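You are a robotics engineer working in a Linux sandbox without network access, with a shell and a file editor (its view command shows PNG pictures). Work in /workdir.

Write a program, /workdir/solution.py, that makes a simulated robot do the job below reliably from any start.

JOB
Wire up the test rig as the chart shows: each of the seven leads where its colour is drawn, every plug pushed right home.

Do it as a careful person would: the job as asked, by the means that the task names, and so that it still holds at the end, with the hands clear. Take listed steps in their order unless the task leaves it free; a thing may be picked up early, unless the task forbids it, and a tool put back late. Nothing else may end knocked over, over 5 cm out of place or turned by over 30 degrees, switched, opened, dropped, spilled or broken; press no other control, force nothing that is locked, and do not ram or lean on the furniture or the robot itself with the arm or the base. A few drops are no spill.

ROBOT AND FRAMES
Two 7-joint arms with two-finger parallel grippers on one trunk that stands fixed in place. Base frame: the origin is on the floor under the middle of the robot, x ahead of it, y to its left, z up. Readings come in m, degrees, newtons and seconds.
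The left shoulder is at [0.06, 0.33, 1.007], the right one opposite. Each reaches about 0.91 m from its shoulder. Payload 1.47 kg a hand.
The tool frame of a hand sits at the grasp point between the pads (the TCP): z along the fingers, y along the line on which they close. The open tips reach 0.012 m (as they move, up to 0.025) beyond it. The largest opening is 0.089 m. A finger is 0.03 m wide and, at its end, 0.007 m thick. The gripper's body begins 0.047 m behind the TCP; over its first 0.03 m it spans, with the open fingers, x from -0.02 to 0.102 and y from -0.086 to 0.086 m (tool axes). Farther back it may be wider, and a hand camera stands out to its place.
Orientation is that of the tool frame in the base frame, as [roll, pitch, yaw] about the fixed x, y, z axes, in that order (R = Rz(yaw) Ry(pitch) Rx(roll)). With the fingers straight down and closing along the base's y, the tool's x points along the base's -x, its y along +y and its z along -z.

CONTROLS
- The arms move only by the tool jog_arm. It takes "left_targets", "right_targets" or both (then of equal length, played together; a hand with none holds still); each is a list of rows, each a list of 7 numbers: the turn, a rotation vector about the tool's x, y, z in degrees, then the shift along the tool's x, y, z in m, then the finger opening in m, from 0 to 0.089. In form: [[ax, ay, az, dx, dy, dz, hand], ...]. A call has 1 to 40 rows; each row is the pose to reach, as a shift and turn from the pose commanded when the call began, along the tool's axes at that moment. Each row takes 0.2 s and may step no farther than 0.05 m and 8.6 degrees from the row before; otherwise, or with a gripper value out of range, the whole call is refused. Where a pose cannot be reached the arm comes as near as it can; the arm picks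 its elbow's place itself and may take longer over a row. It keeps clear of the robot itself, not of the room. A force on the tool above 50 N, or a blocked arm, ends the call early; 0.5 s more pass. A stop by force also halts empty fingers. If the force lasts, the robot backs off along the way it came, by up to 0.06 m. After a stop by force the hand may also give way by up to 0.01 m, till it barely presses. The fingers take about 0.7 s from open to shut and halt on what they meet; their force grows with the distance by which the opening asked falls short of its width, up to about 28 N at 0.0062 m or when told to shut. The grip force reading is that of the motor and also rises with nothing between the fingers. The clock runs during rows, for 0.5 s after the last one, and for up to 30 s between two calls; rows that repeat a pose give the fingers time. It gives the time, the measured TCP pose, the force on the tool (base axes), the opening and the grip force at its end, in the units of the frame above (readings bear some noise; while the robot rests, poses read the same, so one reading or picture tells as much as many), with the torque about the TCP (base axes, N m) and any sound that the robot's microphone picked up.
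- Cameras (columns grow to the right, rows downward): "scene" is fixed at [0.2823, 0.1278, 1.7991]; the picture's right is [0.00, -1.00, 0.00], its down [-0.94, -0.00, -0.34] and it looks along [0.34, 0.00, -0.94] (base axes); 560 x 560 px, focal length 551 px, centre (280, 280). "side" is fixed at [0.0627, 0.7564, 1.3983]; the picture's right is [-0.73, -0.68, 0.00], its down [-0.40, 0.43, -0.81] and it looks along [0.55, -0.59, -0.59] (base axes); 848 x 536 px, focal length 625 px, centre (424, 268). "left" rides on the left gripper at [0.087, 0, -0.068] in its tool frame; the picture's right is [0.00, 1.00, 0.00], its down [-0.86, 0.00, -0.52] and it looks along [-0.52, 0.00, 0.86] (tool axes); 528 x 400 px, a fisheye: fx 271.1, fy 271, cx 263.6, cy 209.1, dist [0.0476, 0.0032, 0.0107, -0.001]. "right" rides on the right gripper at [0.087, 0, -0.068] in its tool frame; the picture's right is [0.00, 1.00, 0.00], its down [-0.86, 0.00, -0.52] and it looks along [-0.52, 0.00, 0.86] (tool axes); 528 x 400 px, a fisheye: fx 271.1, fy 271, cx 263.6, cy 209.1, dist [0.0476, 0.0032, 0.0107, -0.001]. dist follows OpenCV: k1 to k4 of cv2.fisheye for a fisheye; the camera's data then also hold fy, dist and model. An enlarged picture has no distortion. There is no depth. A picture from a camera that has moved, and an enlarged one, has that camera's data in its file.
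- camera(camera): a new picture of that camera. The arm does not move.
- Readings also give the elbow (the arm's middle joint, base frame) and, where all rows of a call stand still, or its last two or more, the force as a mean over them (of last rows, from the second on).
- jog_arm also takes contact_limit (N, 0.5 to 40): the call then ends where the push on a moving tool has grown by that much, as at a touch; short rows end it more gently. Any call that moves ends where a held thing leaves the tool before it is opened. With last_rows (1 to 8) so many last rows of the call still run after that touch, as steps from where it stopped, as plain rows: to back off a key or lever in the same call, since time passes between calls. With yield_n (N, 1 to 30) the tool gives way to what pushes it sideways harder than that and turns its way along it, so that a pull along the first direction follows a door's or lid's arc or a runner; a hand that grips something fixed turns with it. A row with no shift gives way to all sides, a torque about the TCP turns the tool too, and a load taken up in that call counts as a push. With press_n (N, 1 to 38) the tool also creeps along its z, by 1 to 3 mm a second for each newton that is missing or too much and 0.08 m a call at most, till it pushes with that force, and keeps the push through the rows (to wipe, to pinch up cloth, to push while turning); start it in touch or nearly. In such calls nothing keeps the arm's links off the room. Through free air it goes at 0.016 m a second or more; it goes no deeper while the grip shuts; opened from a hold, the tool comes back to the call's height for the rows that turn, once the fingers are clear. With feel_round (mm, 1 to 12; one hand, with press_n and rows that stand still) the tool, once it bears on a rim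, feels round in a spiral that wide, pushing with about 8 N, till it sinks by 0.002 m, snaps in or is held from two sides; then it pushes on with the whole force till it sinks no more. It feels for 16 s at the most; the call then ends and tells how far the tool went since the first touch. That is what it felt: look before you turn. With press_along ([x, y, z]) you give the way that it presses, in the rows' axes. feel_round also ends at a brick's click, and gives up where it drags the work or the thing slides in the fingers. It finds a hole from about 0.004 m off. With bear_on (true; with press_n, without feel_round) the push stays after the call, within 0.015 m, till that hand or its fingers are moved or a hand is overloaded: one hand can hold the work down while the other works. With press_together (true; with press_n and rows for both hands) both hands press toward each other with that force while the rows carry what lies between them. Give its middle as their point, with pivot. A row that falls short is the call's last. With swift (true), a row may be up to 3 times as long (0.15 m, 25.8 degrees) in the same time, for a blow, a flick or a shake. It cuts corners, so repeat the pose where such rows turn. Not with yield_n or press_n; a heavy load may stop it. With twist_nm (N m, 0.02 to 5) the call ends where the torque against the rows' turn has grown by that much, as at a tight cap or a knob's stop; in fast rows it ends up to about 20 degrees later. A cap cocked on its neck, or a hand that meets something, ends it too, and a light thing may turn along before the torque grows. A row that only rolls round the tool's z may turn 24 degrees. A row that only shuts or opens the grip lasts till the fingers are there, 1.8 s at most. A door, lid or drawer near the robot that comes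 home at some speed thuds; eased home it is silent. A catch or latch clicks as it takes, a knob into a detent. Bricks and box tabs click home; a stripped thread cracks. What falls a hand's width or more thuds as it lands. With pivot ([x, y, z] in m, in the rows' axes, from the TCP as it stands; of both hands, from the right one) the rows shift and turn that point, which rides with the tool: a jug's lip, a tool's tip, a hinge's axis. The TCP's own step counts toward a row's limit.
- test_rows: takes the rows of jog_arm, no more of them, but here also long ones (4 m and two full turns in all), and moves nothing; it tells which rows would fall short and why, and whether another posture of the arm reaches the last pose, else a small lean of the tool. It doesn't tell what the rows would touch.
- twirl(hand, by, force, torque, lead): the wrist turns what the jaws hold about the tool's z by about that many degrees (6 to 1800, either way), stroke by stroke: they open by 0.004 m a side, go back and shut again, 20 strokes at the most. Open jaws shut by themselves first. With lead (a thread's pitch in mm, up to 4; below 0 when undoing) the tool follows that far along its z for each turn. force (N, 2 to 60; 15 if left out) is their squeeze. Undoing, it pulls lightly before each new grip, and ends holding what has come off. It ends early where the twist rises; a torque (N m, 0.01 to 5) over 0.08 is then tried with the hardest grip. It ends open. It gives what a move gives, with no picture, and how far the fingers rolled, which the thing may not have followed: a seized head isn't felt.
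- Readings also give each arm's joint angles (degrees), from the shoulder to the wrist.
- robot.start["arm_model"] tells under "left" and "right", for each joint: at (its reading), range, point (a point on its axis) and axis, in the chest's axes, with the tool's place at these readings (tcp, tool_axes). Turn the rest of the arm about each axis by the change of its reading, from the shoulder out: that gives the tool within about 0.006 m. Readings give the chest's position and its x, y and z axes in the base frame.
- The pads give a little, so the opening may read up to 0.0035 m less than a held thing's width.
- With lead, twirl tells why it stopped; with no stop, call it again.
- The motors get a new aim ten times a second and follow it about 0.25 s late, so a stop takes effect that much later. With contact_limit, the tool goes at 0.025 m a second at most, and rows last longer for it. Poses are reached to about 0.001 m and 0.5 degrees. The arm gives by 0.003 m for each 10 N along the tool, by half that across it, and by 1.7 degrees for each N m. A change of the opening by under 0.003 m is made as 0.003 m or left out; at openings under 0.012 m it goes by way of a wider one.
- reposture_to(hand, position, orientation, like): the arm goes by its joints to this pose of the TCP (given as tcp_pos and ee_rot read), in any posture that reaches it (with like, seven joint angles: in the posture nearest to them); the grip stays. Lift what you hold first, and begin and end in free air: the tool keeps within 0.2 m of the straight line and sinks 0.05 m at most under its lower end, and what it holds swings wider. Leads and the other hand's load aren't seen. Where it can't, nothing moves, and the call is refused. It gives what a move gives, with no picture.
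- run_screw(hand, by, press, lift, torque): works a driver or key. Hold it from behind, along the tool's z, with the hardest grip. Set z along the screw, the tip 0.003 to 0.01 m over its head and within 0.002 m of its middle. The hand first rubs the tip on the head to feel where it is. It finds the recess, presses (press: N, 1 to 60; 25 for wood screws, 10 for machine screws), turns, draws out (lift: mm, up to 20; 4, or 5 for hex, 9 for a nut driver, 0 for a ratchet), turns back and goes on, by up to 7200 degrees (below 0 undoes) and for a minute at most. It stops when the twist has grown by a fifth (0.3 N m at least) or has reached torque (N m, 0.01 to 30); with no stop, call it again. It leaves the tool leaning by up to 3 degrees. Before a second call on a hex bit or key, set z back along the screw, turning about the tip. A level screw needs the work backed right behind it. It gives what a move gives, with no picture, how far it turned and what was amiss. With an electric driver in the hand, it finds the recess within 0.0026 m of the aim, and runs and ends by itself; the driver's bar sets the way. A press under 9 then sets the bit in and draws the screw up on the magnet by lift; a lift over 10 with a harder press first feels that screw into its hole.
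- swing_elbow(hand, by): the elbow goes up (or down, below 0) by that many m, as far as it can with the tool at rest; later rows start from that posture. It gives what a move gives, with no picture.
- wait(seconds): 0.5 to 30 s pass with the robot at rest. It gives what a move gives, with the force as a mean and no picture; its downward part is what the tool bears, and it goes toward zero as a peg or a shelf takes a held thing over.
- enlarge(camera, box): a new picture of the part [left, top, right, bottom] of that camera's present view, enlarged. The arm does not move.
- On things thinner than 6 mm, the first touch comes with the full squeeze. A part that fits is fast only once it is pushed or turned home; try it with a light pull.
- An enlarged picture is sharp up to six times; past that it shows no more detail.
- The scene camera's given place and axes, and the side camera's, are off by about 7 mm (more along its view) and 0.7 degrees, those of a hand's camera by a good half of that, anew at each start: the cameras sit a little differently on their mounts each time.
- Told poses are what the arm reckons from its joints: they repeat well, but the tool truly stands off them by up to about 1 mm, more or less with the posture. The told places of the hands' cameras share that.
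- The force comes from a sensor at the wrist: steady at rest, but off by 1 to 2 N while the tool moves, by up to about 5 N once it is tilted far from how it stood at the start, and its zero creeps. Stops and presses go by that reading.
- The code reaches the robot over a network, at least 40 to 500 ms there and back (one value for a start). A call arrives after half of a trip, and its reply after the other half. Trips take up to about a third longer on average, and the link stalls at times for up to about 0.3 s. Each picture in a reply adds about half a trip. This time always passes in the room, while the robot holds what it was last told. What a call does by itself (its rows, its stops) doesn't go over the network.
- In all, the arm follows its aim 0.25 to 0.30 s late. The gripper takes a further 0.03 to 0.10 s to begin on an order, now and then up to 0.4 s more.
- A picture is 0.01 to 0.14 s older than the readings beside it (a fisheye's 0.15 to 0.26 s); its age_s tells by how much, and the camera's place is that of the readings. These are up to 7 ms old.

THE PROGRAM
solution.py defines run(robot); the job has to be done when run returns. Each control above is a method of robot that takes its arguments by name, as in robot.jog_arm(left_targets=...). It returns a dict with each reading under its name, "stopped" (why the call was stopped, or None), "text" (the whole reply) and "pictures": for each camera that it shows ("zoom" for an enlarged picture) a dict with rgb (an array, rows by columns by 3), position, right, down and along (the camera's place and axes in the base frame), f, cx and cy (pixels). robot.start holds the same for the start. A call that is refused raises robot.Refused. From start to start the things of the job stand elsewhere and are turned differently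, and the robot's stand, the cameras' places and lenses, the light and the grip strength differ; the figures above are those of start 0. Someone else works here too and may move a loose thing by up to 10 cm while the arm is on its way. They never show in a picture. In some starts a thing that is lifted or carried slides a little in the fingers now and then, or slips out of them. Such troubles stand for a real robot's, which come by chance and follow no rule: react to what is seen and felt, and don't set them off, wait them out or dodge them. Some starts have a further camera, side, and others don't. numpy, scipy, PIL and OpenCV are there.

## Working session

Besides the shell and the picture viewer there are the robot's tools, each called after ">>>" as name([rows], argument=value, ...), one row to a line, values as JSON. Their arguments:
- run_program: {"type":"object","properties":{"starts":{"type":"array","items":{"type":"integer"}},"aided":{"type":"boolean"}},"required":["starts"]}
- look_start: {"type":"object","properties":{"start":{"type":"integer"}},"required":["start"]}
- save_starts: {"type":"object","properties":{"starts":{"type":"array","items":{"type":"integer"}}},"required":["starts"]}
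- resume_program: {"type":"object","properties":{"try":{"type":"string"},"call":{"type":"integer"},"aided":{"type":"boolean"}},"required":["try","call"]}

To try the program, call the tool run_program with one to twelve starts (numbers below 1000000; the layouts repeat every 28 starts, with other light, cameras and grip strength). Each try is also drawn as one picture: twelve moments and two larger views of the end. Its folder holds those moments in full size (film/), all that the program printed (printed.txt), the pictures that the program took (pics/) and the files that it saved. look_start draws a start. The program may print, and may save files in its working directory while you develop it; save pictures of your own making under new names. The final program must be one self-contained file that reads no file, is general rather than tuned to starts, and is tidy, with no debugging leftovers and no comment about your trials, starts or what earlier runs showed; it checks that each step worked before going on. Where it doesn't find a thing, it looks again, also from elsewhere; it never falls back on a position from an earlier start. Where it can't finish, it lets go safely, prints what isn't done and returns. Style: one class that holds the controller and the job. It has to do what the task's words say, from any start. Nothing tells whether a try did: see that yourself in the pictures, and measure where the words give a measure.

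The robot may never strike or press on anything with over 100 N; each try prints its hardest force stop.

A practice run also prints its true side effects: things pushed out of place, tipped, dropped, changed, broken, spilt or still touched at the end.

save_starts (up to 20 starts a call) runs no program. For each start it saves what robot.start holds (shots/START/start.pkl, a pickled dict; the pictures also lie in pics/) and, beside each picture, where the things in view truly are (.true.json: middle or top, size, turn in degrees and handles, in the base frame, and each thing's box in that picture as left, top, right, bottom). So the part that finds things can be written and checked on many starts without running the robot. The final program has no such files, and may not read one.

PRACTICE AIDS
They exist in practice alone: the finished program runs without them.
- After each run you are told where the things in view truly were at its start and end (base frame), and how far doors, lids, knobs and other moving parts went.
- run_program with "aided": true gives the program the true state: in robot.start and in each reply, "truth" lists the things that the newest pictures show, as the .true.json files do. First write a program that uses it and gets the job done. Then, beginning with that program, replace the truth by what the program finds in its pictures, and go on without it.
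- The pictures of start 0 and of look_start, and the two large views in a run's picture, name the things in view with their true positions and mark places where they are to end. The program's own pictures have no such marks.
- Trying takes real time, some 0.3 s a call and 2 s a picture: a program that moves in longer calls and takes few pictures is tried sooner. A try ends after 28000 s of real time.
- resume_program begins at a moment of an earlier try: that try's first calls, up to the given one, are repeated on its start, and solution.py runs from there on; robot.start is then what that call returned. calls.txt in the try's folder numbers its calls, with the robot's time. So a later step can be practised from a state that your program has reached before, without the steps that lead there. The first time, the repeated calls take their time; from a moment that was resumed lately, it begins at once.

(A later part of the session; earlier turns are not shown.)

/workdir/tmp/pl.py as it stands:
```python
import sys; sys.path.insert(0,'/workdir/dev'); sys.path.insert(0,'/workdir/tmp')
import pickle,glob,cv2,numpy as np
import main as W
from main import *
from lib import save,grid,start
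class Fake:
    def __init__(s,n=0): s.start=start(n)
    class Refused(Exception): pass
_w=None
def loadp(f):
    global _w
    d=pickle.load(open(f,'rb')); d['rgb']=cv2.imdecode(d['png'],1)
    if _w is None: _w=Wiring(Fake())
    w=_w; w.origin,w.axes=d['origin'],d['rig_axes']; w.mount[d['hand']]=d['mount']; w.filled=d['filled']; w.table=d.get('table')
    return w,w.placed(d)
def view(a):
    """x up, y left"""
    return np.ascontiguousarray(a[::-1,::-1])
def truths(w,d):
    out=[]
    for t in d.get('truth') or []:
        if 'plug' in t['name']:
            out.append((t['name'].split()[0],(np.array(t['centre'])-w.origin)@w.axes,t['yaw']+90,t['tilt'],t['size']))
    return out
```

```bash
cd /workdir; sed -n 880,1315p dev/main.py; cat dev/dbg.py
```

```text
    @staticmethod
    def silhouette(kind, roll, slope, step):
        """Masks of the body and of the whole of an upright plug, with its tip in their middle."""
        width, thickness, length, tip = PLUGS[kind]
        turn = Rotation.from_euler("z", roll, degrees=True)
        body = turn.apply(list(product((-thickness / 2, thickness / 2), (-width / 2, width / 2),
                                       (tip, tip + length))))
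        rim = np.array([heading(yaw)[0] for yaw in range(0, 360, 30)])
        metal = turn.apply(rim * (*TIPS[kind][::-1], 0) / 2)
        parts = [body, np.vstack([metal + 0.001 * UP, metal + tip * UP]),
                 np.vstack([0.0037 * rim + (tip + length) * UP, 0.0028 * rim + (tip + length + 0.008) * UP])]
        size = np.rint(np.array([0.016, 0.064]) / step).astype(int)
        mask, masks = np.zeros(2 * size + 1, np.uint8), []
        for part in parts:
            flat = (part[:, ::2] - part[:, 1:2] * slope) / step + size
            cv2.fillConvexPoly(mask, cv2.convexHull(np.rint(flat[:, ::-1]).astype(np.int32)), 1)
            masks.append(mask.astype(np.float32))
        return masks[0], masks[-1]

    def fit_held(self, picture, pose, gap, colour, kind, rolls, expected, reach):
        """The score, lean, tip and roll of the plug whose outline fits a picture of the fingers best."""
        step, eye, fits = 0.00025, picture["position"], []
        u, v = mesh(-0.036, 0.022, -reach - 0.013, 0.025, step)
        table, wanted = self.table[picture["hand"]], np.array(TINTS.get(colour, (-0.07, 0.15)))
        for lean in np.arange(38, min(expected + 15, 80), 2):
            axes = attitude(pose) @ attitude([0, 0, 0, 0, lean, 0]).T
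            plane = pose[:3] + points(u, 0, v) @ axes.T
            sight = (pose[:3] - 0.02 * UP - eye) @ axes
            image = cv2.GaussianBlur(shades(sample(picture, plane)), (0, 0), 1.2)
            near, both = (self.hidden(eye, eye + far * (plane[::4, ::4] - eye), pose, gap).astype(np.uint8)
                          for far in (1, 2))
            disc = np.ones((3, 3), np.uint8)
            blind = cv2.dilate(near, disc) | cv2.morphologyEx(both, cv2.MORPH_GRADIENT, disc)
            shown = 1 - blind.repeat(4, 0).repeat(4, 1)[:len(u), :len(u.T)]
            light, tint = image[..., 0] - table[0], image[..., 1:] - table[1:]
            like = ramp(np.linalg.norm(tint - wanted, axis=-1) / (0.2 + 0.45 * np.linalg.norm(wanted)), 1, 0.5)
            like *= {"black": ramp(light, -0.3, -0.7), "white": ramp(light, -1.05, -0.7)}.get(colour, 1)
            unlike = ((1 - like) * shown).astype(np.float32)
            edges = []
            for axis, window in enumerate(((13, 1), (1, 7))):
                change = np.linalg.norm(cv2.blur(np.gradient(image, axis=axis), window), axis=-1)
                edges.append(((change / (change + 0.012) - 0.4) * shown).astype(np.float32))
            for roll in rolls:
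                body, whole = self.silhouette(kind, roll, sight[::2] / sight[1], step)
                score = sum(cv2.filter2D(edge, -1, np.maximum(*(abs(np.gradient(mask, axis=axis))
                                                                for mask in (body, whole))),
                                         borderType=cv2.BORDER_CONSTANT) for axis, edge in enumerate(edges))
                score -= cv2.filter2D(unlike, -1, body * step / 0.006, borderType=cv2.BORDER_CONSTANT)
                score[(u < -0.017) | (u > 0.002) | (abs(v + reach) > 0.009)] = -np.inf
                cell = np.unravel_index(score.argmax(), score.shape)
                fits.append((score[cell] * step - 0.00015 * abs(lean - expected),
                             lean, np.array([u[cell], 0, v[cell]]), roll))
        return max(fits, key=lambda fit: fit[0])

    def gauge(self, hand, socket):
        """Shows the held plug to the other hand's camera, and tells how it sits in the fingers.

        That is the lean at which it hangs upright, the way from the toe to its tip, and its roll.
        """
        side, kind = SIDE[hand], SOCKETS[socket][3]
        x, y = (0.02, 0.145) if self.tether(socket) else (max(-0.01, 0.49 - self.origin[0]), 0.195)
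        pose = np.array([x, MIDDLE + y * side, 0.215, -12 * side, 55, 0])
        if self.pose(hand)[4] < 0:
            # Tipping the hand over by the joints keeps the wrist from flipping as it straightens.
            self.travel(hand, pose - [0, 0, 0, 0, 50, 0], 0)
            if not self.reposture(hand, pose, LEANING):
                self.reposture(hand, pose, [*self.state[hand + "_joint angles"][:3], *LEANING[3:]])
        if self.pose(hand)[4] < 50 or np.linalg.norm((self.pose(hand) - pose)[:3]) > 0.01:
            self.travel(hand, pose, 0)
        pose, gap = self.pose(hand), self.state[hand + "_finger_gap"]
        rolls = self.rolls(hand, kind)
        if not rolls:
            raise RuntimeError("the plug has slipped")
        picture = self.placed(self.photograph(OTHER[hand], pose[:3] - 0.02 * UP, 0.055))
        lean, reach = self.hold[0], self.hold[1] + PLUGS[kind][3]
        return self.fit_held(picture, pose, gap, COLOURS[socket], kind, rolls, lean, reach)[1:]

    def rolls(self, hand, kind):
        """How a plug may be rolled between the fingers, going by their opening."""
        width, thickness = PLUGS[kind][:2]
        gap, corner = self.state[hand + "_finger_gap"], np.degrees(np.arctan2(thickness, width))
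        for across, rolls in ((width, [0]), (thickness, [90]), (np.hypot(width, thickness), [corner, -corner])):
            if abs(gap - across) < 0.0012:
                return rolls
        return []

    # ---------------------------------------------------------------- plugging in

    def tether(self, socket):
        """The socket in which the other end of this socket's lead stands, or None."""
        return next((name for name in LEADS[COLOURS[socket]] if name in self.filled), None)

    def slant_pose(self, hand, plug, behind=0.028, slant=SLANTS[0]):
        """The pose that grips a lying plug to push it in, with the toe that far behind its front."""
        toe = plug["place"] + (PLUGS[plug["kind"]][2] / 2 - behind) * heading(plug["yaw"])[0]
        return np.array([*toe, self.hand_yaw(hand, plug["yaw"]), -slant, 0])

    def socket_pose(self, hand, socket, lean, tip, roll, tries=0):
        """The pose in which the tip of a held plug touches a socket, or None if there is no room."""
        width, thickness, _, length = PLUGS[SOCKETS[socket][3]]
        table, outline = self.obstacles(), self.outline(thickness if roll == 90 else width)
        for yaw in (*np.roll((0, 15, -15), tries), 30, -30) if width == thickness else (-roll, 180 - roll):
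            toe = self.sockets[socket] - Rotation.from_euler("z", yaw, degrees=True).apply(tip)
            pose = np.array([*toe, yaw, lean, 0])
            if (abs(yaw) <= 90 and self.in_reach(hand, pose, 0.015)
                    and self.clearance(raised(pose, -0.4 * length), outline, table) > 0):
                return pose
        return None

    def reach_for(self, hand, pose, gap, highest):
        """Lowers the open fingers round a plug; returns how far above the pose they come to rest."""
        self.travel(hand, raised(pose, 0.025), gap)
        met = self.touch_down(hand, pose)
        if met > highest:
            raise RuntimeError("something lies under the fingers")
        return met

    def square_up(self, hand, kind, slant):
        """Grips a plug anew from the side till it no longer jams corner to corner."""
        width = PLUGS[kind][0]
        for roll in (12, -12):
            if len(self.rolls(hand, kind)) < 2:
                return
            askew = slant + [*0.008 * heading(slant[3])[0], 0, 0, roll]
            self.fingers(hand, width + 0.01)
            self.go(hand, raised(slant, 0.007), raised(askew, 0.009))
            self.touch_down(hand, raised(askew, 0.003))
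            self.fingers(hand, self.fingers(hand, 0) + 0.0015)
            self.go(hand, raised(slant, 0.004))
            self.touch_down(hand, slant)
            self.fingers(hand, 0)

    def let_go(self, hand):
        self.fingers(hand, max(self.state[hand + "_finger_gap"], 0.012) + 0.008)
        self.move(hand, raised(self.pose(hand), 0.05))

    def shove(self, hand, *shifts):
        """Shifts the gripping hand on from its last aim; returns the force that it then meets."""
        axes = attitude(self.pose(hand))
        rows = [[0, 0, 0, *(shift @ axes).tolist(), 0] for shift in (*shifts, shifts[-1])]
        self.call("jog_arm", **{hand + "_targets": rows})
        return self.force(hand)

    def force(self, hand):
        return np.array(self.state[hand + "_wrist_force"]) @ self.axes

    def plumb(self, hand):
        """The way to aim for a push straight down, since the arm creeps forward under load."""
        return 0.25 * heading(self.pose(hand)[3])[0] - UP

    def bear_down(self, hand, socket, zero, engaged=False):
        """Pushes harder step by step till the plug snaps in, bears on the rim or is stuck.

        Tells whether it snapped in and gave way as it did; it does not if a cable lies under it.
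        """
        start, home = self.pose(hand)[:3], self.snapped
        leap = 0.00165 if SOCKETS[socket][3] in ("A", "C") else 0.0025
        for _ in range(16):
            force, moved = self.force(hand) - zero, self.pose(hand)[:3] - start
            if force[2] > (19 if (engaged or moved[2] < -0.0007) and not self.snapped else 11.5):
                break
            snapped = self.snapped
            step = 0.0025 * (self.plumb(hand) if force[2] > 1.5 else -UP)
            drift = moved - np.clip(moved, -0.001, 0.001)
            force = self.shove(hand, step + (0.0003 * force - drift) * (1 - UP)) - zero
            if self.snapped and not snapped:
                sunk = moved[2] + start[2] - self.pose(hand)[2]
                home = force[2] < 14.5 or sunk > leap or "phone" in socket
            if moved[2] < -0.022:
                break
        return home

    def ease_off(self, hand):
        self.move(hand, raised(self.pose(hand), -0.003), step=0.001, contact_limit=1)

    def peck(self, hand, socket, mouth, zero):
        """Feels for the hole by setting the tip down here and there, never dragging it, and pushes.

        Returns how deep the plug went, and whether it snapped home.
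        """
        guess = np.median(self.misses[hand], axis=0)
        met = self.move(hand, raised(mouth, -0.004), step=0.001, contact_limit=2)
        if not met and SOCKETS[socket][3] != "banana":
            return 0, False
        start, plumb = self.pose(hand), self.plumb(hand)
        aim = free = np.zeros(3)
        rim, spacing = start[2], 0.0009 if SOCKETS[socket][3] in ("A", "C") else 0.0016
        spots = [spacing * np.array([x + y % 2 / 2, 0.87 * y, 0]) for x, y in product(range(-4, 5), repeat=2)]
        spots.sort(key=lambda spot: np.hypot(spot[0], 1.2 * spot[1]))
        for index, spot in enumerate(spots[:37 if "phone" in socket else 19]):
            spot = spot + (rim - start[2]) * UP
            way = [spot + 0.003 * plumb, spot + 0.0055 * plumb]
            if index:
                way = [free, free + 0.003 * UP, *[spot + rise * UP for rise in (0.003, 0.002, 0.0007, 0)], *way]
            force = self.shove(hand, *(point - aim for point in way)) - zero
            aim, free, height = way[-1], spot, self.pose(hand)[2]
            if rim - height > 0.0006 or force[2] < 2:
                aside = self.pose(hand)[1] - mouth[1]
                home = self.bear_down(hand, socket, zero)
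                depth = rim - self.pose(hand)[2]
                if home:
                    self.misses[hand].append(guess + (spot[0], aside))
                if self.snapped or height - self.pose(hand)[2] > 0.0007:
                    return depth, home
                self.ease_off(hand)
                aim = free = (self.pose(hand) - start)[:3]
                rim = self.pose(hand)[2]
            elif index:
                rim = max(rim, height)
        return 0, False

    def approach(self, hand, socket, over):
        """Carries a plug to a pose over its socket, with the elbow clear of the robot's body."""
        if socket in LEAD_INS and not self.tether(socket):
            way = [np.array([*place, over[2] + 0.012, 0, 48, 0]) for place in LEAD_INS[socket]]
            self.go(hand, *way, over, step=0.03)
        else:
            self.travel(hand, over, 0)
        if over[0] < 0.05 and self.state[hand + "_elbow"][2] < self.state["chest position"][2] + 0.2:
            self.call("swing_elbow", hand=hand, by=0.2)

    def sweep(self, hand, mouth, tries):
        """Pushes cables away from a socket, with the held plug's tip just above the face."""
        heights = []
        for ahead in (0.012, -0.012):
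            spot = mouth + [ahead, 0, 0, 0, 0, 0]
            self.move(hand, raised(spot, 0.009), step=0.008)
            heights.append(self.touch_down(hand, spot))
            self.move(hand, raised(spot, 0.009), step=0.008)
        middle = raised(mouth, min(heights) + 0.0008)
        angles = np.radians(np.arange(0, 361, 30) + 180 * tries)
        ring = [middle + [0.022 * np.cos(angle), 0.009 * np.sin(angle), 0, 0, 0, 0] for angle in angles]
        self.move(hand, raised(middle, 0.008), middle, *ring, step=0.005, contact_limit=4)
        self.move(hand, raised(self.pose(hand), 0.01), raised(mouth, 0.01), step=0.008)

    def push_in(self, hand, socket, mouth, tries):
        """Pushes the gripped plug home from over its socket; tells whether it snapped in."""
        place, kind = self.sockets[socket], SOCKETS[socket][3]
        forward, sideways = heading(mouth[3])
        mouth = mouth + [*np.median(self.misses[hand], axis=0), 0, 0, 0, 0]
        self.approach(hand, socket, raised(mouth, 0.03))
        if tries and "phone" not in socket:
            self.sweep(hand, mouth, tries)
        self.move(hand, raised(mouth, 0.005), step=0.008)
        self.snapped, zero = False, self.force(hand)
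        depth, home = self.peck(hand, socket, mouth, zero)
        self.ease_off(hand)
        toe = place - 0.012 * forward + 0.032 * UP + ((self.pose(hand)[:3] - place) @ sideways) * sideways
        firm = np.array([*toe, mouth[3], 60, 0])
        if 0.0025 < depth < PLUGS[kind][3] + 0.004 and not home:
            # A new grip is straighter, and high enough to keep the fingertips off any cable.
            self.fingers(hand, self.state[hand + "_finger_gap"] + 0.004)
            self.move(hand, raised(firm, 0.004), step=0.005)
            self.fingers(hand, 0)
            self.hold = 60, 0.033
            home = not self.snapped and self.bear_down(hand, socket, zero, engaged=True)
            self.ease_off(hand)
        if home:
            self.filled[socket] = firm
        return home

    @staticmethod
    def way_out(pose):
        """Poses that draw the hand off a standing plug and out from under its cable."""
        back = heading(pose[3])[0]
< truncated lines 267-272 >
...    self.move(hand, *self.way_out(pose), step=0.02)

    def deliver(self, hand, socket, slant):
        """Plugs in what the hand holds; if that fails, lays it down in the given pose."""
        trouble = "the plug did not go in"
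        try:
            for tries in range(3):
                mouth = self.socket_pose(hand, socket, *self.gauge(hand, socket), tries)
                if mouth is None:
                    raise RuntimeError("the plug sits badly in the fingers")
                if self.push_in(hand, socket, mouth, tries):
                    break
                popped = self.popped
                self.move(hand, raised(self.pose(hand), 0.03), step=0.005)
                self.popped = popped
        except RuntimeError as error:
            trouble = str(error)
        if socket in self.filled:
            self.release(hand, self.filled[socket])
            return
        if self.state[hand + "_finger_gap"] > 0.001:
            self.travel(hand, raised(slant, 0.04) - [*0.02 * heading(slant[3])[0], 0, 0, 0], 0)
            self.go(hand, raised(slant, 0.025))
            self.touch_down(hand, slant)
        raise RuntimeError(trouble)

    def take(self, hand, plug, socket, tries):
        """Grips a plug where it lies and plugs it in; False if there is no room for that."""
        kind, (_, thickness, _, tip) = SOCKETS[socket][3], PLUGS[plug["kind"]]
        if plug["kind"].split()[0] != kind:
            return False
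        roll, gap = 0 if plug["kind"] == kind else 90, PLUGS[kind][0] + 0.01
        litter, lowest = self.litter(plug["view"], plug), PLUGS[kind][1] - 0.007
        flat = kind in ("A", "C") and not roll
        for slant in np.roll(SLANTS, -tries - (flat and "phone" not in socket)):
            # The fingers must end above the socket; they can reach down past the front of a phone.
            behind = 0.03 * np.cos(np.radians(slant)) + (0.0005 if flat else 0.002)
            if flat and "phone" in socket and slant > 20:
                behind = 0.022
            grip = self.slant_pose(hand, plug, behind, slant)
            mouth = self.socket_pose(hand, socket, 90 - slant, [-thickness / 2, 0, -behind - tip], roll)
            if (mouth is not None and self.fits(hand, grip, gap, self.obstacles())
                    and all(self.rests_on(plug, litter, grip, opening)[0] < lowest
                            for opening in (gap - 0.006, gap + 0.002))
                    and self.can_follow(hand, [raised(grip, 0.06), grip, raised(grip, 0.1)])):
                break
        else:
            return False
        met = self.reach_for(hand, grip, gap, thickness - 0.0055)
        self.fingers(hand, 0)
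        self.square_up(hand, kind, raised(grip, met))
        if not self.rolls(hand, kind):
            raise RuntimeError("the fingers do not hold the plug alone")
        self.hold = 90 - slant, behind
        self.deliver(hand, socket, grip)
        return True

    def regrip(self, hand, socket):
        """Grips the plug that stands in a socket, or finds that it has gone."""
        pose, kind = self.filled[socket], SOCKETS[socket][3]
        near, far = self.way_out(pose)
        self.rest(hand)
        self.travel(hand, far, PLUGS[kind][0] + 0.01)
        self.go(hand, near, pose, step=0.02)
        if self.fingers(hand, 0) < 0.005:
            del self.filled[socket]
        if not self.rolls(hand, kind):
            self.release(hand, pose)
            raise RuntimeError("no plug was to be gripped in the socket")

    def press_again(self, hand, socket):
        """Makes sure that a plug which may have been pulled loose is home."""
        self.regrip(hand, socket)
        self.snapped = False
        self.bear_down(hand, socket, self.force(hand), engaged=True)
        self.ease_off(hand)
        self.release(hand, self.filled[socket])

    def lay_anew(self, hand, socket):
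        """Pulls a plug, hoists its lead, lays the far end out on the table and plugs it in again."""
        self.regrip(hand, socket)
        side, pose = SIDE[hand], self.filled.pop(socket)
        self.move(hand, raised(pose, 0.03), step=0.005)
        high = self.station(0.53, pose[1] - MIDDLE, 0.5, 0, 60)
        out = np.array([-0.02, MIDDLE + 0.36 * side, 0.5, 0, 30, 0])
        if not self.move(hand, raised(pose, 0.15), high, out, step=0.01, contact_limit=7):
            self.move(hand, raised(out, -0.22), step=0.02)
        self.hold = 60, 0.032
        self.deliver(hand, socket, np.array([-0.04, MIDDLE + 0.3 * side, 0, -30 * side, -30, 0]))

    # ---------------------------------------------------------------- the job

    def attempt(self, hand, what, action, *arguments):
        """Runs a step; where it fails, says so and frees the hand."""
        try:
            return action(hand, *arguments)
        except (RuntimeError, self.robot.Refused) as trouble:
            print(f"{what}: {trouble}")
            self.let_go(hand)
            return True

    def work_on(self, hand, socket, used):
        """Plugs in a loose end, or moves it if it lies badly; False if it is not to be found or had."""
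        self.rest(hand)
        colour, tether = COLOURS[socket], self.sockets[self.tether(socket) or socket]
        kinds = {SOCKETS[name][3] for name in LEADS[colour] if name not in self.filled}
        wide, plugs = self.find_plugs(hand, colour, kinds, SOCKETS[socket][3])
        plugs.sort(key=lambda plug: (plug["kind"] not in kinds, SIDE[hand] * plug["place"][1]))
        means = {"take": lambda plug: self.take(hand, plug, socket, used["take"] - 1),
                 "shift": lambda plug: self.shift(hand, plug, wide, tether, used["shift"]),
                 "nudge": lambda plug: self.nudge(hand, plug)}
        flat = plugs and plugs[0]["kind"] in kinds
        order = ("take", "shift", "nudge") if flat else ("shift", "take", "nudge")
        # An end that lies close to the rig is dealt with before the other end drags it even closer,
        # but of two ends side by side it is the outer one that can make room.
        close = 0.205
        if len(plugs) > 1 and adjacent(*plugs[:2]) and used["shift"] % 2 == 0:
            plugs.sort(key=lambda plug: -SIDE[hand] * plug["place"][1])
            close = 0
        for name, plug in sorted(product(order, plugs), key=lambda choice: (
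                used[choice[0]] // 2, abs(choice[1]["place"][1] - MIDDLE) > close)):
            used[name] += 1
            if means[name](plug):
                return True
            used[name] -= 1
        return False

    def fill(self, hand, socket):
        """Tries one means after another to get the right plug into a socket."""
        colour, tether, used = COLOURS[socket], self.tether(socket), Counter()
        for _ in range(9):
            self.popped = False
            acted = self.attempt(hand, f"{colour} to {socket}", self.work_on, socket, used)
            for name in [name for name in LEADS[colour] if self.popped and name in self.filled]:
                self.attempt(hand, f"{colour} in {name}", self.press_again, name)
            if socket in self.filled or self.tether(socket) != tether:
                return
            if not acted:
                break
        if tether and "phone" not in tether:
            self.attempt(hand, f"{colour} lead", self.lay_anew, tether)

    def wire(self, hand, sockets):
        """Fills sockets in their order, while the other hand's camera looks on."""
        side, rounds = SIDE[hand], Counter()
        self.travel(OTHER[hand], np.array([0, MIDDLE - 0.155 * side, 0.25, 90 * side, 65, 0]))
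        while waiting := [name for name in sockets if name not in self.filled and rounds[name] < 4]:
            rounds[waiting[0]] += 1
            self.fill(hand, waiting[0])

    def run(self):
        try:
            self.survey()
            for hand, sockets in STAGES:
                self.attempt(hand, f"{hand} side", self.wire, sockets)
                for arm in SIDE:
                    self.attempt(arm, "going aside", self.rest)
        except (RuntimeError, self.robot.Refused) as trouble:
            print(f"Stopped: {trouble}")
        missing = [name for name in SOCKETS if name not in self.filled]
        print("Not plugged in: " + ", ".join(missing) if missing else "All leads are plugged in.")


def run(robot):
    Wiring(robot).run()


import time as _time, pickle as _pickle, traceback as _tb, sys as _sys
def _callers(n=8):
    f=_sys._getframe(2); out=[]
    while f and len(out)<n: out.append(f.f_code.co_name); f=f.f_back
    return out
CAP=2900
SKIP=()
class Dbg(Wiring):
    def __init__(s, robot):
        s.f=open('log.txt','w'); s.n=0; s.k=0; s.t0=_time.time(); s.tag='survey'
        super().__init__(robot)
    def log(s,*a):
        with np.printoptions(precision=4,suppress=True,linewidth=200): print(*a,file=s.f,flush=True)
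    def call(s,name,**kw):
        if _time.time()-s.t0>CAP: raise KeyError('time cap')
        who=[f for f in _callers() if f not in('move','go','call','travel','attempt')][:2]
        try: r=super().call(name,**kw)
        except Exception as e: s.log('  REFUSED',name,who,e); raise
        s.n+=1
        h=kw.get('hand') or kw.get('camera') or ('left' if 'left_targets' in kw else 'right')
        if name in('camera','enlarge') or h not in SIDE:
            s.truth=r.get('truth'); return r
        p=s.pose(h)
        extra=[l for l in r['text'].split('\n') if not l.startswith(('clock','left_','right_','chest','left joints','right joints'))]
        s.log(f"  {s.n} t={r.get('clock'):.0f} {'<'.join(who)} {h[0]} [{p[0]*1e3:.1f} {p[1]*1e3:.1f} {p[2]*1e3:.1f} | {p[3]:.0f} {p[4]:.1f} {p[5]:.0f}] F={s.state[h+'_wrist_force']} gap={s.state[h+'_finger_gap']*1e3:.1f} q={[round(x) for x in s.state[h+'_joint angles']]+[round(s.state[h+'_elbow'][2],2)]}",*[e[:170] for e in extra if not e.startswith('stops so far')])
        return r
    def can_follow(s,hand,way):
        tr=s.robot.test_rows; txt=['refused']
        class R:
            Refused=s.robot.Refused
            def test_rows(_,**k):
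                r=tr(**k); txt[0]=r['text']; return r
        real,s.robot=s.robot,R()
        try: ok=super().can_follow(hand,way)
        finally: s.robot=real
        s.n+=1
        if not ok: s.log('  cannot follow',np.round(way[-1],2),txt[0][txt[0].find('(row'):][:70])
        return ok
    def photograph(s,hand,about=None,radius=None,tag=None):
        p=super().photograph(hand,about,radius); s.k+=1
        tag=tag or _callers()[0]
        d={k:v for k,v in p.items() if k!='rgb'}
        d.update(table=s.table,origin=s.origin,rig_axes=s.axes,mount=s.mount[hand],about=about,job=s.tag,filled=set(s.filled),truth=getattr(s,'truth',None),png=cv2.imencode('.png',p['rgb'])[1])
        _pickle.dump(d,open(f'p{s.k:03d}_{tag}.pkl','wb')); s.log(f'  pic {s.k} {tag}')
        return p
    def survey(s):
        super().survey(); s.log('RIG',s.origin,np.degrees(np.arctan2(s.axes[1,0],s.axes[0,0])),s.mount)
    def detect(s,*a):
        r=super().detect(*a)
        s.log('  detect',*[f"({p['place'][0]*1e3:.0f},{p['place'][1]*1e3:.0f},{p['place'][2]*1e3:.0f} {p['yaw']} {p['kind'][:3].replace(' o','e')} {p['score']:.2f})" for p in r]); return r
    def _m(s,name,hand,plug,*a):
        s.log('>>',name,plug['kind'],np.round(plug['place']*1e3),plug['yaw'])
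        r=getattr(super(),name)(hand,plug,*a)
        if not r: s.log('   no way')
        return r
    def take(s,*a): return s._m('take',*a)
    def shift(s,*a): return s._m('shift',*a)
    def nudge(s,*a): return s._m('nudge',*a)
    def wire(s,hand,sockets):
        if hand not in SKIP: return super().wire(hand,sockets)
    def press_again(s,*a):
        s.log('>> press_again',a[1]); s.trace=[]; s.mouth=s.filled[a[1]]; s.zero=np.zeros(3)
        try: return super().press_again(*a)
        finally: s.log('  AGAIN',' '.join(s.trace))
    def lay_anew(s,*a): s.log('>> lay_anew',a[1]); return super().lay_anew(*a)
    def work_on(s,hand,socket,used):
        colour=COLOURS[socket]
        if s.tag!=(colour,socket) or not used:
            s.tag=(colour,socket); s.log('==',colour,socket,'call',s.n,'real',round(_time.time()-s.t0))
        _pickle.dump({k:v for k,v in s.__dict__.items() if k in('origin','axes','mount','gap','yaw','filled','joints','n','k','misses','table')},open(f'state_{s.n:04d}.pkl','wb'))
        if not hasattr(s,'lensed'): s.lensed=1; _pickle.dump(s.lens,open('lens.pkl','wb'))
        return super().work_on(hand,socket,used)
    def fit_held(s,picture,pose,gap,colour,kind,rolls,expected,reach):
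        _pickle.dump((pose,gap,kind,rolls,expected,reach),open(f'p{s.k:03d}_gauge.arg','wb'))
        r=super().fit_held(picture,pose,gap,colour,kind,rolls,expected,reach); tr=''
        c0=pose[:3]+attitude(pose)@attitude([0,0,0,0,r[1],0]).T@(r[2]+[0,0,(PLUGS[kind][2]+PLUGS[kind][3])/2])
        for x in s.truth or []:
            c=(np.array(x['centre'])-s.origin)@s.axes if 'plug' in x['name'] else 9
            if np.linalg.norm(c-pose[:3])<0.04: tr=f"true tilt {x['tilt']} vs {abs(r[1]-pose[4]):.0f} err {np.round((c0-c)*1e3,1)}"
        s.log(f'  held {r[0]*1e3:.0f} lean {r[1]:.0f}/{expected:.0f} tip {r[2][0]*1e3:.1f} {r[2][2]*1e3:.1f} roll {r[3]:.0f}',tr)
        return r
    def shove(s,hand,*a):
        lg=s.log; s.log=lambda *a:None; sn=s.snapped
        try: F=super().shove(hand,*a)
        finally: del s.log
        d=(s.pose(hand)[:3]-s.mouth[:3])*1e3; F0=F-s.zero
        s.trace.append((f"({d[0]:.1f},{d[1]:.1f})" if len(a)>1 or (s.snapped and not sn) or F0[2]>18 else '')+f"{-d[2]:.1f}:{F0[2]:.0f}"+('*' if s.snapped and not sn else ''))
        return F
    def force(s,hand):
        F=super().force(hand)
        if _callers()[0]=='push_in': s.zero=F
        return F
    def push_in(s,hand,socket,mouth,tries):
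        s.mouth=mouth; s.trace=[]
        try: ok=super().push_in(hand,socket,mouth,tries)
        finally: s.log('  PUSH',socket,f'L{mouth[4]:.0f}','OK' if socket in s.filled else 'FAIL',' '.join(s.trace),'miss',np.round(s.misses[hand][-1]*1e3,1))
        return ok
    def ease_off(s,hand):
        s.trace.append('|'); return super().ease_off(hand)
_print=print
def print(*a,**k):
    if 'file' in k: return _print(*a,**k)
    _W.log('!!',*a)
    if str(a[0]).startswith(('Not plugged','All leads')): _print(*a)
def run(robot):
    global _W
    _W=w=Dbg(robot)
    try: w.run()
    except Exception: w.log(_tb.format_exc()); _print(_tb.format_exc()[-60:])
    w.log('END real',round(_time.time()-w.t0))
def _truth(w,h,pt=None):
    w.call('camera',camera=h); P=w.pose(h)[:3] if pt is None else pt
    for t in w.truth or []:
        c=(np.array(t['centre'])-w.origin)@w.axes if 'plug' in t['name'] else 9
        if np.linalg.norm(c-P)<0.035: return f"rel {np.round((c-P)*1e3,1)} z {t['centre'][2]} tilt {t['tilt']}"
def _heard(r): return ' '.join(l[7:] for l in r['text'].split('\n') if l.startswith('heard'))
def _went(r): return ' '.join(l[l.find('['):] for l in r['text'].split('\n') if 'went' in l)
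```

```bash
cd /workdir; sed -n 1140,1156p dev/main.py; W=900 python tmp/sm.py runs/046_start35/log.txt runs/046_start30/log.txt | grep -v ": T[e]*([^)]*) ok$"; cat tmp/ev.py; cat tmp/lg.py
```

```text
        return home

    @staticmethod
    def way_out(pose):
        """Poses that draw the hand off a standing plug and out from under its cable."""
        back = heading(pose[3])[0]
        return [pose + [*out * back + up * UP, 0, lean, 0]
                for out, up, lean in ((0.028, 0.015, -10), (0.065, 0.125, -35))]

    def release(self, hand, pose):
        self.fingers(hand, max(self.state[hand + "_finger_gap"], 0.008) + 0.007)
        self.move(hand, *self.way_out(pose), step=0.02)

    def deliver(self, hand, socket, slant):
        """Plugs in what the hand holds; if that fails, lays it down in the given pose."""
        trouble = "the plug did not go in"
        try:
--- 046_start35
100 supply -: S(-58,88,16) T(-65,122,20) ok
248 hub 1: S(-24,-277,24) T(-14,-405,32) ok
349 purple phone: Se(-86,-416,44) T(-78,-442,52) ok
423 pink phone: T(-103,-342,20) FAIL FAIL POP !right hand did not arr ANEW T(-114,-341,52) !something lies under f S(-114,-341,52) S(-75,-387,68) N(-46,-403,80) N(-55,-434,92) T(-55,-467,100) FAIL FAIL FAIL !plug did not go in T(-55,-466,112) FAIL FAIL FAIL !right hand did not arr S(107,-247,120) !s
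--- 046_start30
106 supply -: S(35,103,16) T(-23,131,44) ok
262 hub 1: S(11,-276,340) T(-31,-374,352) ok
305 jig DATA: Se(-58,-311,324) T(-89,-352,20) ok
385 purple phone: Se(59,-479,92) T(-2,-480,76) !plug sits badly in fin T(-3,-470,104) ok
467 hub 3: N(-78,-289,24) S(-88,-274,352) T(-85,-356,24) ok
524 pink phone: S(104,-326,100) T(12,-360,56) !plug sits badly in fin T(15,-358,36) !plug sits badly in fin S(27,-344,4) N(17,-320,348) N(18,-314,348)
import sys,re
# ev.py run start from to: events with picture numbers
f=f'runs/{sys.argv[1]}_start{sys.argv[2]}/log.txt'; a,b=int(sys.argv[3]),int(sys.argv[4]); n=0; out=''
for l in open(f):
    m=re.match(r'  (\d+) t=',l)
    if m: n=int(m.group(1))
    if not a<=n<=b: continue
    l=l.strip()
    if l.startswith('pic') and 'find' in l: out+=f'\n{n} p{l.split()[1]}'
    elif l.startswith('pic'): out+=f' p{l.split()[1]}'
    elif l.startswith('>>'): out+=' '+re.sub(r'[\[\]]| +',' ',l[3:]).replace('.','').replace('  ',' ')
    elif l.startswith('no way'): out+=' X;'
    elif l.startswith('cannot'): out+=' cf'
    elif l.startswith(('held','!!')): out+=' '+l[:60]
    elif l.startswith('PUSH'): out+='\n     '+l[:260]
print(out)
import sys,re
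# lg.py run start from to : compact log between call numbers
f=f'runs/{sys.argv[1]}_start{sys.argv[2]}/log.txt'; a,b=int(sys.argv[3]),int(sys.argv[4]); n=0
for l in open(f):
    m=re.match(r'  (\d+) t=',l)
    if m: n=int(m.group(1))
    if a<=n<=b:
        l=re.sub(r' q=\[.*?\]','' if len(sys.argv)<6 else r'\g<0>',l.rstrip()); l=re.sub(r'stopped in row \d+ \(\w+ hand\): the force on the tool changed.*','touch',l)
        if re.search(r' (rest|aim)<',l) and 'heard' not in l: continue
        print(l[:230])
```

```bash
cd /workdir; python tmp/ev.py 046 35 423 520; python tmp/lg.py 046 35 440 485 | cut -c1-200
```

```text
 cf
429 p50 p51 take C -103 -342 0 20 p52 held 22 lean 62/60 tip -3.7 -28.2 roll 0
     PUSH pink phone L62 FAIL (-0.8,0.4)1.1:5 1.3:7 1.3:11 1.4:13 | (-3.4,0.3)1.7:8 1.9:10 3.2:12 3.5:14 3.2:17 (-4.0,-0.4)3.3:19 | | miss [0.  0.4] p53 held 15 lean 60/60 tip -12.7 -42.5 roll 0
     PUSH pink phone L60 FAIL  miss [0.  0.4] !! blue to pink phone: the right hand did not arrive (out of press_again hub 3
489 p54 p55 take C -114 -341 0 52 !! blue to pink phone: something lies under the fingers
504 p56 p57 shift C -114 -341 0 52
  441 t=856 approach<push_in r [115.6 -187.7 208.6 | -0 62.1 -0] F=[0.0, -0.2, -0.1] gap=13.2
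  442 t=858 push_in<push_in r [114.8 -188.4 182.1 | 0 62.1 -0] F=[0.2, -0.1, -0.1] gap=13.2
  443 t=860 peck<push_in r [114.8 -188.0 177.5 | 0 62.1 -0] F=[0.1, -0.1, 0.5] gap=13.2 touch
  448 t=867 ease_off<ease_off r [113.1 -188.6 177.3 | -0 62.8 0] F=[0.2, 0.2, 2.1] gap=13.2 touch
  455 t=878 ease_off<ease_off r [111.0 -188.7 170.5 | -0 63.8 0] F=[1.1, 0.1, 1.2] gap=13.2 heard: snap touch
  456 t=879 fingers<push_in r [111.0 -188.7 170.5 | -0 63.9 0] F=[0.2, -0.1, 0.1] gap=17.2
  457 t=881 push_in<push_in r [123.8 -188.7 185.8 | -0 59.9 -0] F=[0.1, -0.1, 0.1] gap=17.2
  458 t=883 fingers<push_in r [123.7 -188.8 185.3 | -0 59.9 -0] F=[0.1, 0.2, 0.2] gap=13.2
  459 t=884 ease_off<ease_off r [123.9 -188.8 184.9 | -0 59.9 -0] F=[0.1, 0.1, 0.4] gap=13.2 touch
  PUSH pink phone L62 FAIL (-0.8,0.4)1.1:5 1.3:7 1.3:11 1.4:13 | (-3.4,0.3)1.7:8 1.9:10 3.2:12 3.5:14 3.2:17 (-4.0,-0.4)3.3:19 | | miss [0.  0.4]
  460 t=886 deliver<take r [124.2 -188.5 215.8 | -0 59.8 -0] F=[0.0, -0.3, -1.7] gap=13.2
  461 t=888 gauge<deliver r [19.4 -240.7 214.7 | 12 55.1 0] F=[0.4, -0.2, -0.8] gap=13.2
  pic 53 gauge
  held 15 lean 60/60 tip -12.7 -42.5 roll 0
  463 t=893 approach<push_in r [125.8 -183.3 236.5 | 0 61.4 0] F=[-0.3, 2.9, 13.8] gap=13.2
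  464 t=894 approach<push_in r [125.1 -183.8 236.3 | 0 61.7 1] F=[-0.9, 5.8, 28.8] gap=13.2
  PUSH pink phone L60 FAIL  miss [0.  0.4]
  465 t=901 deliver<take r [-88.8 -341.7 24.6 | 19 -33.2 -0] F=[0.4, 0.0, -0.5] gap=13.2 heard: pop
  466 t=902 deliver<take r [-74.8 -331.6 39.6 | 20 -30.0 0] F=[0.5, -0.1, -0.7] gap=13.2
  467 t=903 deliver<take r [-94.1 -338.2 25.4 | 20 -30.0 0] F=[0.5, -0.2, -0.6] gap=13.2
  468 t=906 touch_down<deliver r [-92.5 -338.1 0.4 | 20 -30.1 -0] F=[0.6, -0.2, -0.2] gap=13.2 touch
!! blue to pink phone: the right hand did not arrive (out of reach)
  469 t=908 fingers<let_go r [-92.6 -338.0 0.5 | 20 -30.1 -0] F=[0.3, 0.0, -0.4] gap=21.1
  470 t=910 let_go<fill r [-93.0 -338.2 50.1 | 20 -30.1 0] F=[0.4, -0.1, -0.5] gap=21.1
>> press_again hub 3
  473 t=918 reposture<rest r [-237.0 -501.7 300.1 | 90 -0.2 -0] F=[0.3, -0.2, -0.2] gap=21.1
  474 t=922 regrip<press_again r [-76.5 -228.2 192.5 | -0 24.8 0] F=[0.2, -0.4, -0.6] gap=27.3
  475 t=924 regrip<press_again r [-11.9 -229.0 68.4 | 0 60.2 0] F=[-1.6, -0.3, 2.0] gap=27.3
  476 t=926 fingers<regrip r [-12.1 -228.8 68.4 | 0 60.1 0] F=[-0.5, 0.8, 0.1] gap=17.2
  482 t=934 ease_off<ease_off r [-12.9 -228.8 68.7 | 0 60.9 0] F=[2.6, 1.4, 0.0] gap=16.7 touch
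  483 t=936 fingers<release r [-14.8 -228.7 67.6 | 0 60.1 -0] F=[0.2, -0.1, 0.1] gap=24.0
  484 t=939 release<press_again r [-76.9 -228.8 191.9 | -0 24.8 0] F=[0.0, -0.1, -0.5] gap=24.0
  AGAIN -1.0:6 -1.3:9 -1.3:15 (-1.1,-0.1)-1.3:19 (-1.6,-0.1)-1.2:23 |
```

```bash
cd /workdir; python tmp/ev.py 046 30 385 800;  python tmp/ev.py 046 55 400 800; grep -h "held" runs/046_start30/log.txt | tail -8
```

```text
390 p44 p45 shift C on edge  59 -479 0 92
407 p46 p47 take C  -2 -480 0 76 p48 held 21 lean 60/60 tip -7.5 -28.7 roll 90 !! green to purple phone: the plug sits badly in the fingers
428 p49 p50 take C  -3 -470 0 104 p51 held 23 lean 72/68 tip -3.0 -28.0 roll 0
     PUSH purple phone L72 OK (-0.5,1.1)-0.1:5 (-1.6,0.5)1.0:4 1.3:6 1.7:7 1.9:9 2.3:12 3.0:13 3.3:15 3.4:18 (-2.7,0.0)3.7:19 | -7.2:3 -7.2:4 -7.2:7 -7.1:9 -6.8:11 -6.4:13 -6.0:15 (7.9,0.4)-2.6:15* | miss [0.  0.8]
470 p52 p53 take C  -78 -289 0 24 X; take A  -86 -270 0 0 X; shift C  -78 -289 0 24 X; shift A  -86 -270 0 0 X; nudge C  -78 -289 0 24
484 p54 p55 take A  -88 -274 0 352 X; shift A  -88 -274 0 352
501 p56 p57 take A  -85 -356 0 24 p58 held 25 lean 70/68 tip -3.5 -38.1 roll 0
     PUSH hub 3 L70 OK (-0.3,0.6)3.3:6 3.6:8 4.5:9 5.2:12 5.8:15 (-1.3,0.5)9.7:12* | miss [0.  0.6]
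529 p59 p60 take C  104 -326 0 100 X; shift C  104 -326 0 100
546 p61 p62 take C  12 -360 0 56 p63 held 18 lean 76/68 tip -5.7 -28.0 roll 32 !! blue to pink phone: the plug sits badly in the fingers
583 p64 p65 take C  15 -358 0 36 p66 held 15 lean 68/68 tip -11.0 -19.2 roll 90 !! blue to pink phone: the plug sits badly in the fingers
612 p67 p68 shift C  27 -344 0 4
629 p69 p70 nudge C  17 -320 0 348
643 p71 p72 nudge C  18 -314 0 348

413 p44 p45 take A  -16 -448 0 28 p46 held 26 lean 72/68 tip -4.2 -36.8 roll 0
     PUSH hub 2 L72 OK (-0.7,0.7)1.1:4 1.2:6 2.8:9 3.3:12 3.7:14 3.9:15 (-1.5,-0.2)7.9:14* | miss [0.  0.7]
442 p47 p48 take C  32 -504 0 64 p49 held 21 lean 56/60 tip -6.5 -26.2 roll 0
     PUSH purple phone L56 OK (-1.1,0.4)-0.9:4 -0.4:6 -0.2:8 0.1:10 1.0:11 1.3:13 2.0:14 (-2.1,0.4)5.5:14* | miss [0.  0.4]
470 p50 p51 take A  14 -269 0 20 X; shift A  14 -269 0 20 X; nudge A  14 -269 0 20 !! blue to hub 3: the right hand did not arrive (out of reac
484 p52 p53 take A  14 -269 0 20 X; shift A  14 -269 0 20 X; nudge A  14 -269 0 20 !! blue to hub 3: the right hand did not arrive (out of reac
498 p54 p55 take A  14 -268 0 20 X; shift A  14 -268 0 20 X; nudge A  14 -268 0 20
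512 p56 p57 take A  14 -270 0 20 X; shift A  14 -270 0 20 X; nudge A  14 -270 0 20
526 p58 p59 take A  -10 -296 0 20 p60 held 17 lean 68/75 tip -9.5 -36.2 roll 0
     PUSH hub 3 L68 OK (-0.4,0.4)-0.4:7 (-1.6,0.8)0.7:5 1.3:8 2.8:10 3.1:12 3.7:15 (-2.3,0.0)7.9:11* 7.8:15 | miss [-0.9  0.8]
556 p61 p62 take C  -18 -349 0 32 p63 held 23 lean 72/68 tip -3.0 -27.7 roll 0 !! blue to pink phone: the plug sits badly in the fingers
577 p64 p65 take C  -21 -351 0 32 p66 held 13 lean 56/68 tip -10.0 -25.0 roll 0
     PUSH pink phone L56 FAIL (0.2,0.4)-0.8:6 (-0.9,0.1)-0.8:5 (0.5,0.5)-0.8:5 (-0.4,-0.7)-0.9:5 (-0.3,1.0)-0.8:5 (0.2,-0.6)-1.0:5 (0.3,1.0)-0.9:5 (-1.4,-0.9)-0.9:5 (-1.5,1.1)-1.1:5 (0.9,-0.6)-0.9:5 (1.3,0.9)-0.9:5 (-2.1,0.1)-0.8:5 (1.7,0.3)-1.0:5 (-0.1,-1.1)-1.0:5 p67 held 15 lean 58/68 tip -8.7 -25.7 roll 0
     PUSH pink phone L58 FAIL (0.2,0.2)-1.0:6 (-1.1,-0.0)-1.0:5 (1.0,-0.3)-1.2:6 (-0.5,-0.8)-1.0:5 (-0.7,1.0)-1.0:5 (0.4,-0.3)-1.0:5 (0.5,1.1)-1.0:5 (-1.1,-0.5)-0.1:5 -0.0:7 0.2:9 1.2:10 1.2:13 1.2:14 1.1:18 (-2.5,-0.4)1.1:19 | miss [-0.9  0.8] p68 held 14 lean 46/68 tip -12.5 -24.5 roll 0
     PUSH pink phone L46 OK (-0.4,0.0)0.4:5 0.6:7 0.9:8 1.2:10 2.2:12 2.8:14 3.1:15 (-2.6,-0.0)6.4:15* | miss [0. 0.]
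674 p69 p70 take barrel -28 324 0 340 p71 held 30 lean 60/60 tip -7.0 -38.0 roll 0 true tilt 5 vs 5 er
     PUSH supply 12V L60 OK (-1.2,-0.3)2.1:6 2.8:7 3.8:9 4.1:11 4.8:15 (-1.7,-0.4)9.1:11* 9.0:15 | miss [ 0.  -0.3] cf cf
705 p72 p73 take barrel  22 241 0 308 p74 held 33 lean 62/60 tip -5.2 -37.5 roll 0 true tilt 7 vs 7 er
     PUSH hub 12V L62 OK (-0.2,-0.3)2.0:5 3.7:6 4.2:9 4.8:11 5.6:14 (-0.7,-0.3)9.7:11* 9.6:15 | miss [ 0.  -0.3] cf !! All leads are plugged in.
  held 25 lean 68/68 tip -4.7 -39.6 roll 0 true tilt 12 vs 13 err [-1.4  0.  -2.4]
  held 23 lean 70/68 tip -3.0 -34.3 roll 0 true tilt 14 vs 15 err [-0.4  0.3 -0.4]
  held 26 lean 76/75 tip -4.2 -38.5 roll 0 
  held 21 lean 60/60 tip -7.5 -28.7 roll 90 
  held 23 lean 72/68 tip -3.0 -28.0 roll 0 
  held 25 lean 70/68 tip -3.5 -38.1 roll 0 
  held 18 lean 76/68 tip -5.7 -28.0 roll 32 
  held 15 lean 68/68 tip -11.0 -19.2 roll 90 
```

```bash
cd /workdir; python tmp/ev.py 046 34 100 800 | cut -c1-330; python tmp/ev.py 046 38 230 420 | cut -c1-330
```

```text
     PUSH meter A L60 OK (0.1,1.4)4.9:3 6.4:5 10.2:3 10.4:6 10.6:10 10.8:13 11.1:16 (-1.8,0.7)11.5:18 (-1.4,0.8)12.2:20 | 17.6:3 17.5:7 17.6:10 17.8:12 18.6:15 (3.3,0.7)22.3:11* 22.3:15 | miss [0. 0.] cf
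130 p16 p17 take banana 24 89 0 328 X; shift banana 24 89 0 328 !! black to supply -: something lies under the fingers
144 p18 p19 take banana 25 90 0 328 X; shift banana 25 90 0 328 !! black to supply -: something lies under the fingers
158 p20 p21 take banana 25 89 0 332 X; nudge banana 25 89 0 332
172 p22 p23 take banana 18 94 0 324 X; nudge banana 18 94 0 324
186 p24 p25 take banana 18 96 0 320 X; take banana  46 119 0 324 X; shift banana 18 96 0 320
203 p26 p27 take banana  44 138 0 16 p28 held 31 lean 76/75 tip -4.5 -46.5 roll 0 true tilt 21 vs 21 
     PUSH supply - L76 OK (0.8,0.3)2.3:4 3.2:6 7.7:3 8.0:6 8.8:9 9.4:11 9.9:14 10.1:16 (-0.4,0.3)10.2:18 (-0.2,0.6)13.5:18* | miss [0.  0.3] cf
236 p29 p30 take banana  81 118 0 24 X; shift banana  81 118 0 24
253 p31 p32 take banana  15 145 0 16 p33 held 25 lean 70/68 tip -4.0 -39.3 roll 0 true tilt 5 vs 15 e
     PUSH jig - L70 FAIL (-1.1,0.6)-9.0:3 (-2.3,0.1)-8.8:2 (0.6,0.5)-8.8:2 (-2.0,-1.1)-8.7:2 (-2.0,1.6)-8.9:2 -8.9:5 -8.9:8 -8.8:12 | (-0.7,-0.9)-8.6:0 -8.5:4 -8.5:6 -8.5:9 -8.4:12 -8.0:14 | (0.9,1.6)-9.1:-7 -8.0:-4 -8.0:-2 -7.9:1 -7.9:4 -8.0:7 -7.9:7 -8.0:10 -7.7: p34 held 15 lean 70/60 tip -13.7 -42.0 roll 45 true tilt 45 vs 1
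     PUSH jig - L70 FAIL (-0.6,0.7)9.3:0 12.1:-0 14.3:0 14.2:6 14.3:9 14.3:15 14.1:18 (-1.3,0.8)14.0:21 | 8.7:0 12.1:0 14.2:0 16.9:0 16.9:4 16.8:10 16.8:13 (-2.1,1.2)16.6:18 (-2.2,0.9)16.6:22 | miss [0.  0.3] !! black to jig -: the plug has slipped
372 p35 p36 take banana 49 52 10 320 X; shift banana 49 52 10 320 !! black to jig -: something lies under the fingers
386 p37 p38 take banana 43 73 0 304 X; nudge banana 43 73 0 304
400 p39 p40 take banana 36 85 0 296 X; nudge banana 36 85 0 296
414 p41 p42 take banana 37 87 0 300 X; shift banana 37 87 0 300 X; nudge banana 37 87 0 300
428 p43 p44 take banana 37 88 0 300 X; shift banana 37 88 0 300 X; nudge banana 37 88 0 300
442 p45 p46 take banana 37 88 0 300 X; shift banana 37 88 0 300 X; nudge banana 37 88 0 300
456 p47 p48 take banana 37 88 0 300 X; shift banana 37 88 0 300 X; nudge banana 37 88 0 300 lay_anew supply - p49 held 22 lean 56/60 tip -10.5 -47.0 roll 0 true tilt 2 vs 1 e
     PUSH supply - L56 FAIL (1.2,0.1)0.8:2 2.0:4 3.8:6 7.8:4 8.2:6 8.6:9 9.3:12 9.7:13 11.3:14 11.5:18 (0.5,-0.1)11.5:20 | | miss [0.  0.3] p50 held 25 lean 58/60 tip -11.0 -47.8 roll 0 true tilt 5 vs 3 e
     PUSH supply - L58 OK (-0.3,0.0)-3.2:6 (-2.2,-0.0)-3.3:7 (2.5,-0.6)-0.1:3 1.2:4 2.5:6 6.0:4 6.0:8 6.0:13 6.6:13 7.7:15 8.0:17 (1.2,-0.1)12.6:14* | miss [ 1.6 -0.6]
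530 p51 p52 take banana  37 176 0 44 !! black to jig -: something lies under the fingers
544 p53 p54 take banana  32 178 0 44 !! black to jig -: something lies under the fingers
558 p55 p56 shift banana  29 181 0 48
575 p57 p58 shift banana -14 185 0 28 !! black to jig -: the left hand did not arrive (stopped in 
591 p59 p60 nudge banana -14 180 0 20
605 p61 p62 nudge banana -44 168 0 20
619 p63 p64 take banana -43 140 0 32 !! black to jig -: something lies under the fingers
633 p65 p66 take banana -42 141 0 40 !! black to jig -: something lies under the fingers
647 p67 p68 shift banana -41 144 0 40 lay_anew supply - p69 held 25 lean 60/60 tip -11.2 -48.8 roll 0 true tilt 5 vs 5 e
     PUSH supply - L60 FAIL (0.0,-0.2)5.2:5 9.1:3 9.6:5 9.8:7 10.5:10 10.7:12 10.8:16 10.8:17 (-1.3,-0.2)10.8:20 | 13.3:3 13.0:6 13.0:7 13.5:11 13.5:13 13.5:15 (-0.9,-0.2)13.5:19 (-1.0,-0.1)13.6:21 | miss [ 1.6 -0.6]

     PUSH meter COM L60 OK (0.1,0.5)3.6:5 7.1:2 8.0:4 8.6:7 8.9:8 9.4:11 9.7:13 10.1:15 (-0.6,0.9)14.2:13* | miss [0.  0.5]
249 p29 p30 take A  -65 -291 0 348 p31 held 29 lean 72/68 tip 0.3 -43.1 roll 0 true tilt 16 vs 17 e
     PUSH hub 1 L72 FAIL (-1.1,-0.2)5.2:1 7.8:0 10.1:0 13.0:0 15.2:0 15.6:4 15.7:6 15.6:12 15.7:15 (-2.0,-0.6)15.5:20 | miss [0. 0.] !! white to hub 1: the plug has slipped
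285 p32 p33 p34 take A -106 -196 0 356 p35 held 9 lean 78/75 tip -0.5 -41.5 roll 0 true tilt 15 vs 23 e
     PUSH hub 1 L78 FAIL | miss [0. 0.] p36 held 11 lean 78/75 tip 1.5 -41.2 roll 0 true tilt 15 vs 23 e
     PUSH hub 1 L78 FAIL | miss [0. 0.] p37 held 8 lean 78/75 tip 0.3 -40.2 roll 0 true tilt 15 vs 23 er
     PUSH hub 1 L78 FAIL | miss [0. 0.] !! white to hub 1: the plug did not go in cf cf cf cf
351 p38 p39 p40 shift A -100 -196 0 356
371 p41 p42 shift A  -74 -372 0 16
388 p43 p44 p45 nudge A  -71 -402 0 28
405 p46 p47 nudge A  -85 -410 0 32
419 p48
```

```bash
cd /workdir; cat tmp/pv.py | head -30; python tmp/pv.py 046 34:17 34:32 34:33 34:34 38:30 38:31
```

```text
import sys
from pl import *
# pv.py run start:pic ... : raw pictures side by side
ims=[]
for a in sys.argv[2:]:
    s,k=a.split(':'); f=glob.glob(f'runs/{sys.argv[1]}_start{s}/p{int(k):03d}_*.pkl')[0]
    im=cv2.imdecode(pickle.load(open(f,'rb'))['png'],1)[:,:,::-1]; im=cv2.resize(im,None,fx=400/im.shape[0],fy=400/im.shape[0],interpolation=cv2.INTER_AREA).copy()
    cv2.putText(im,a,(3,16),0,0.6,(0,0,255),2); ims.append(im)
rows=[[]]
for im in ims:
    if sum(i.shape[1] for i in rows[-1])+im.shape[1]>1860: rows.append([])
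    rows[-1].append(im)
rows=[np.hstack(r) for r in rows]; W_=max(r.shape[1] for r in rows)
cv2.imwrite('tmp/m.png',np.vstack([np.pad(r,((0,0),(0,W_-r.shape[1]),(0,0))) for r in rows]))
```

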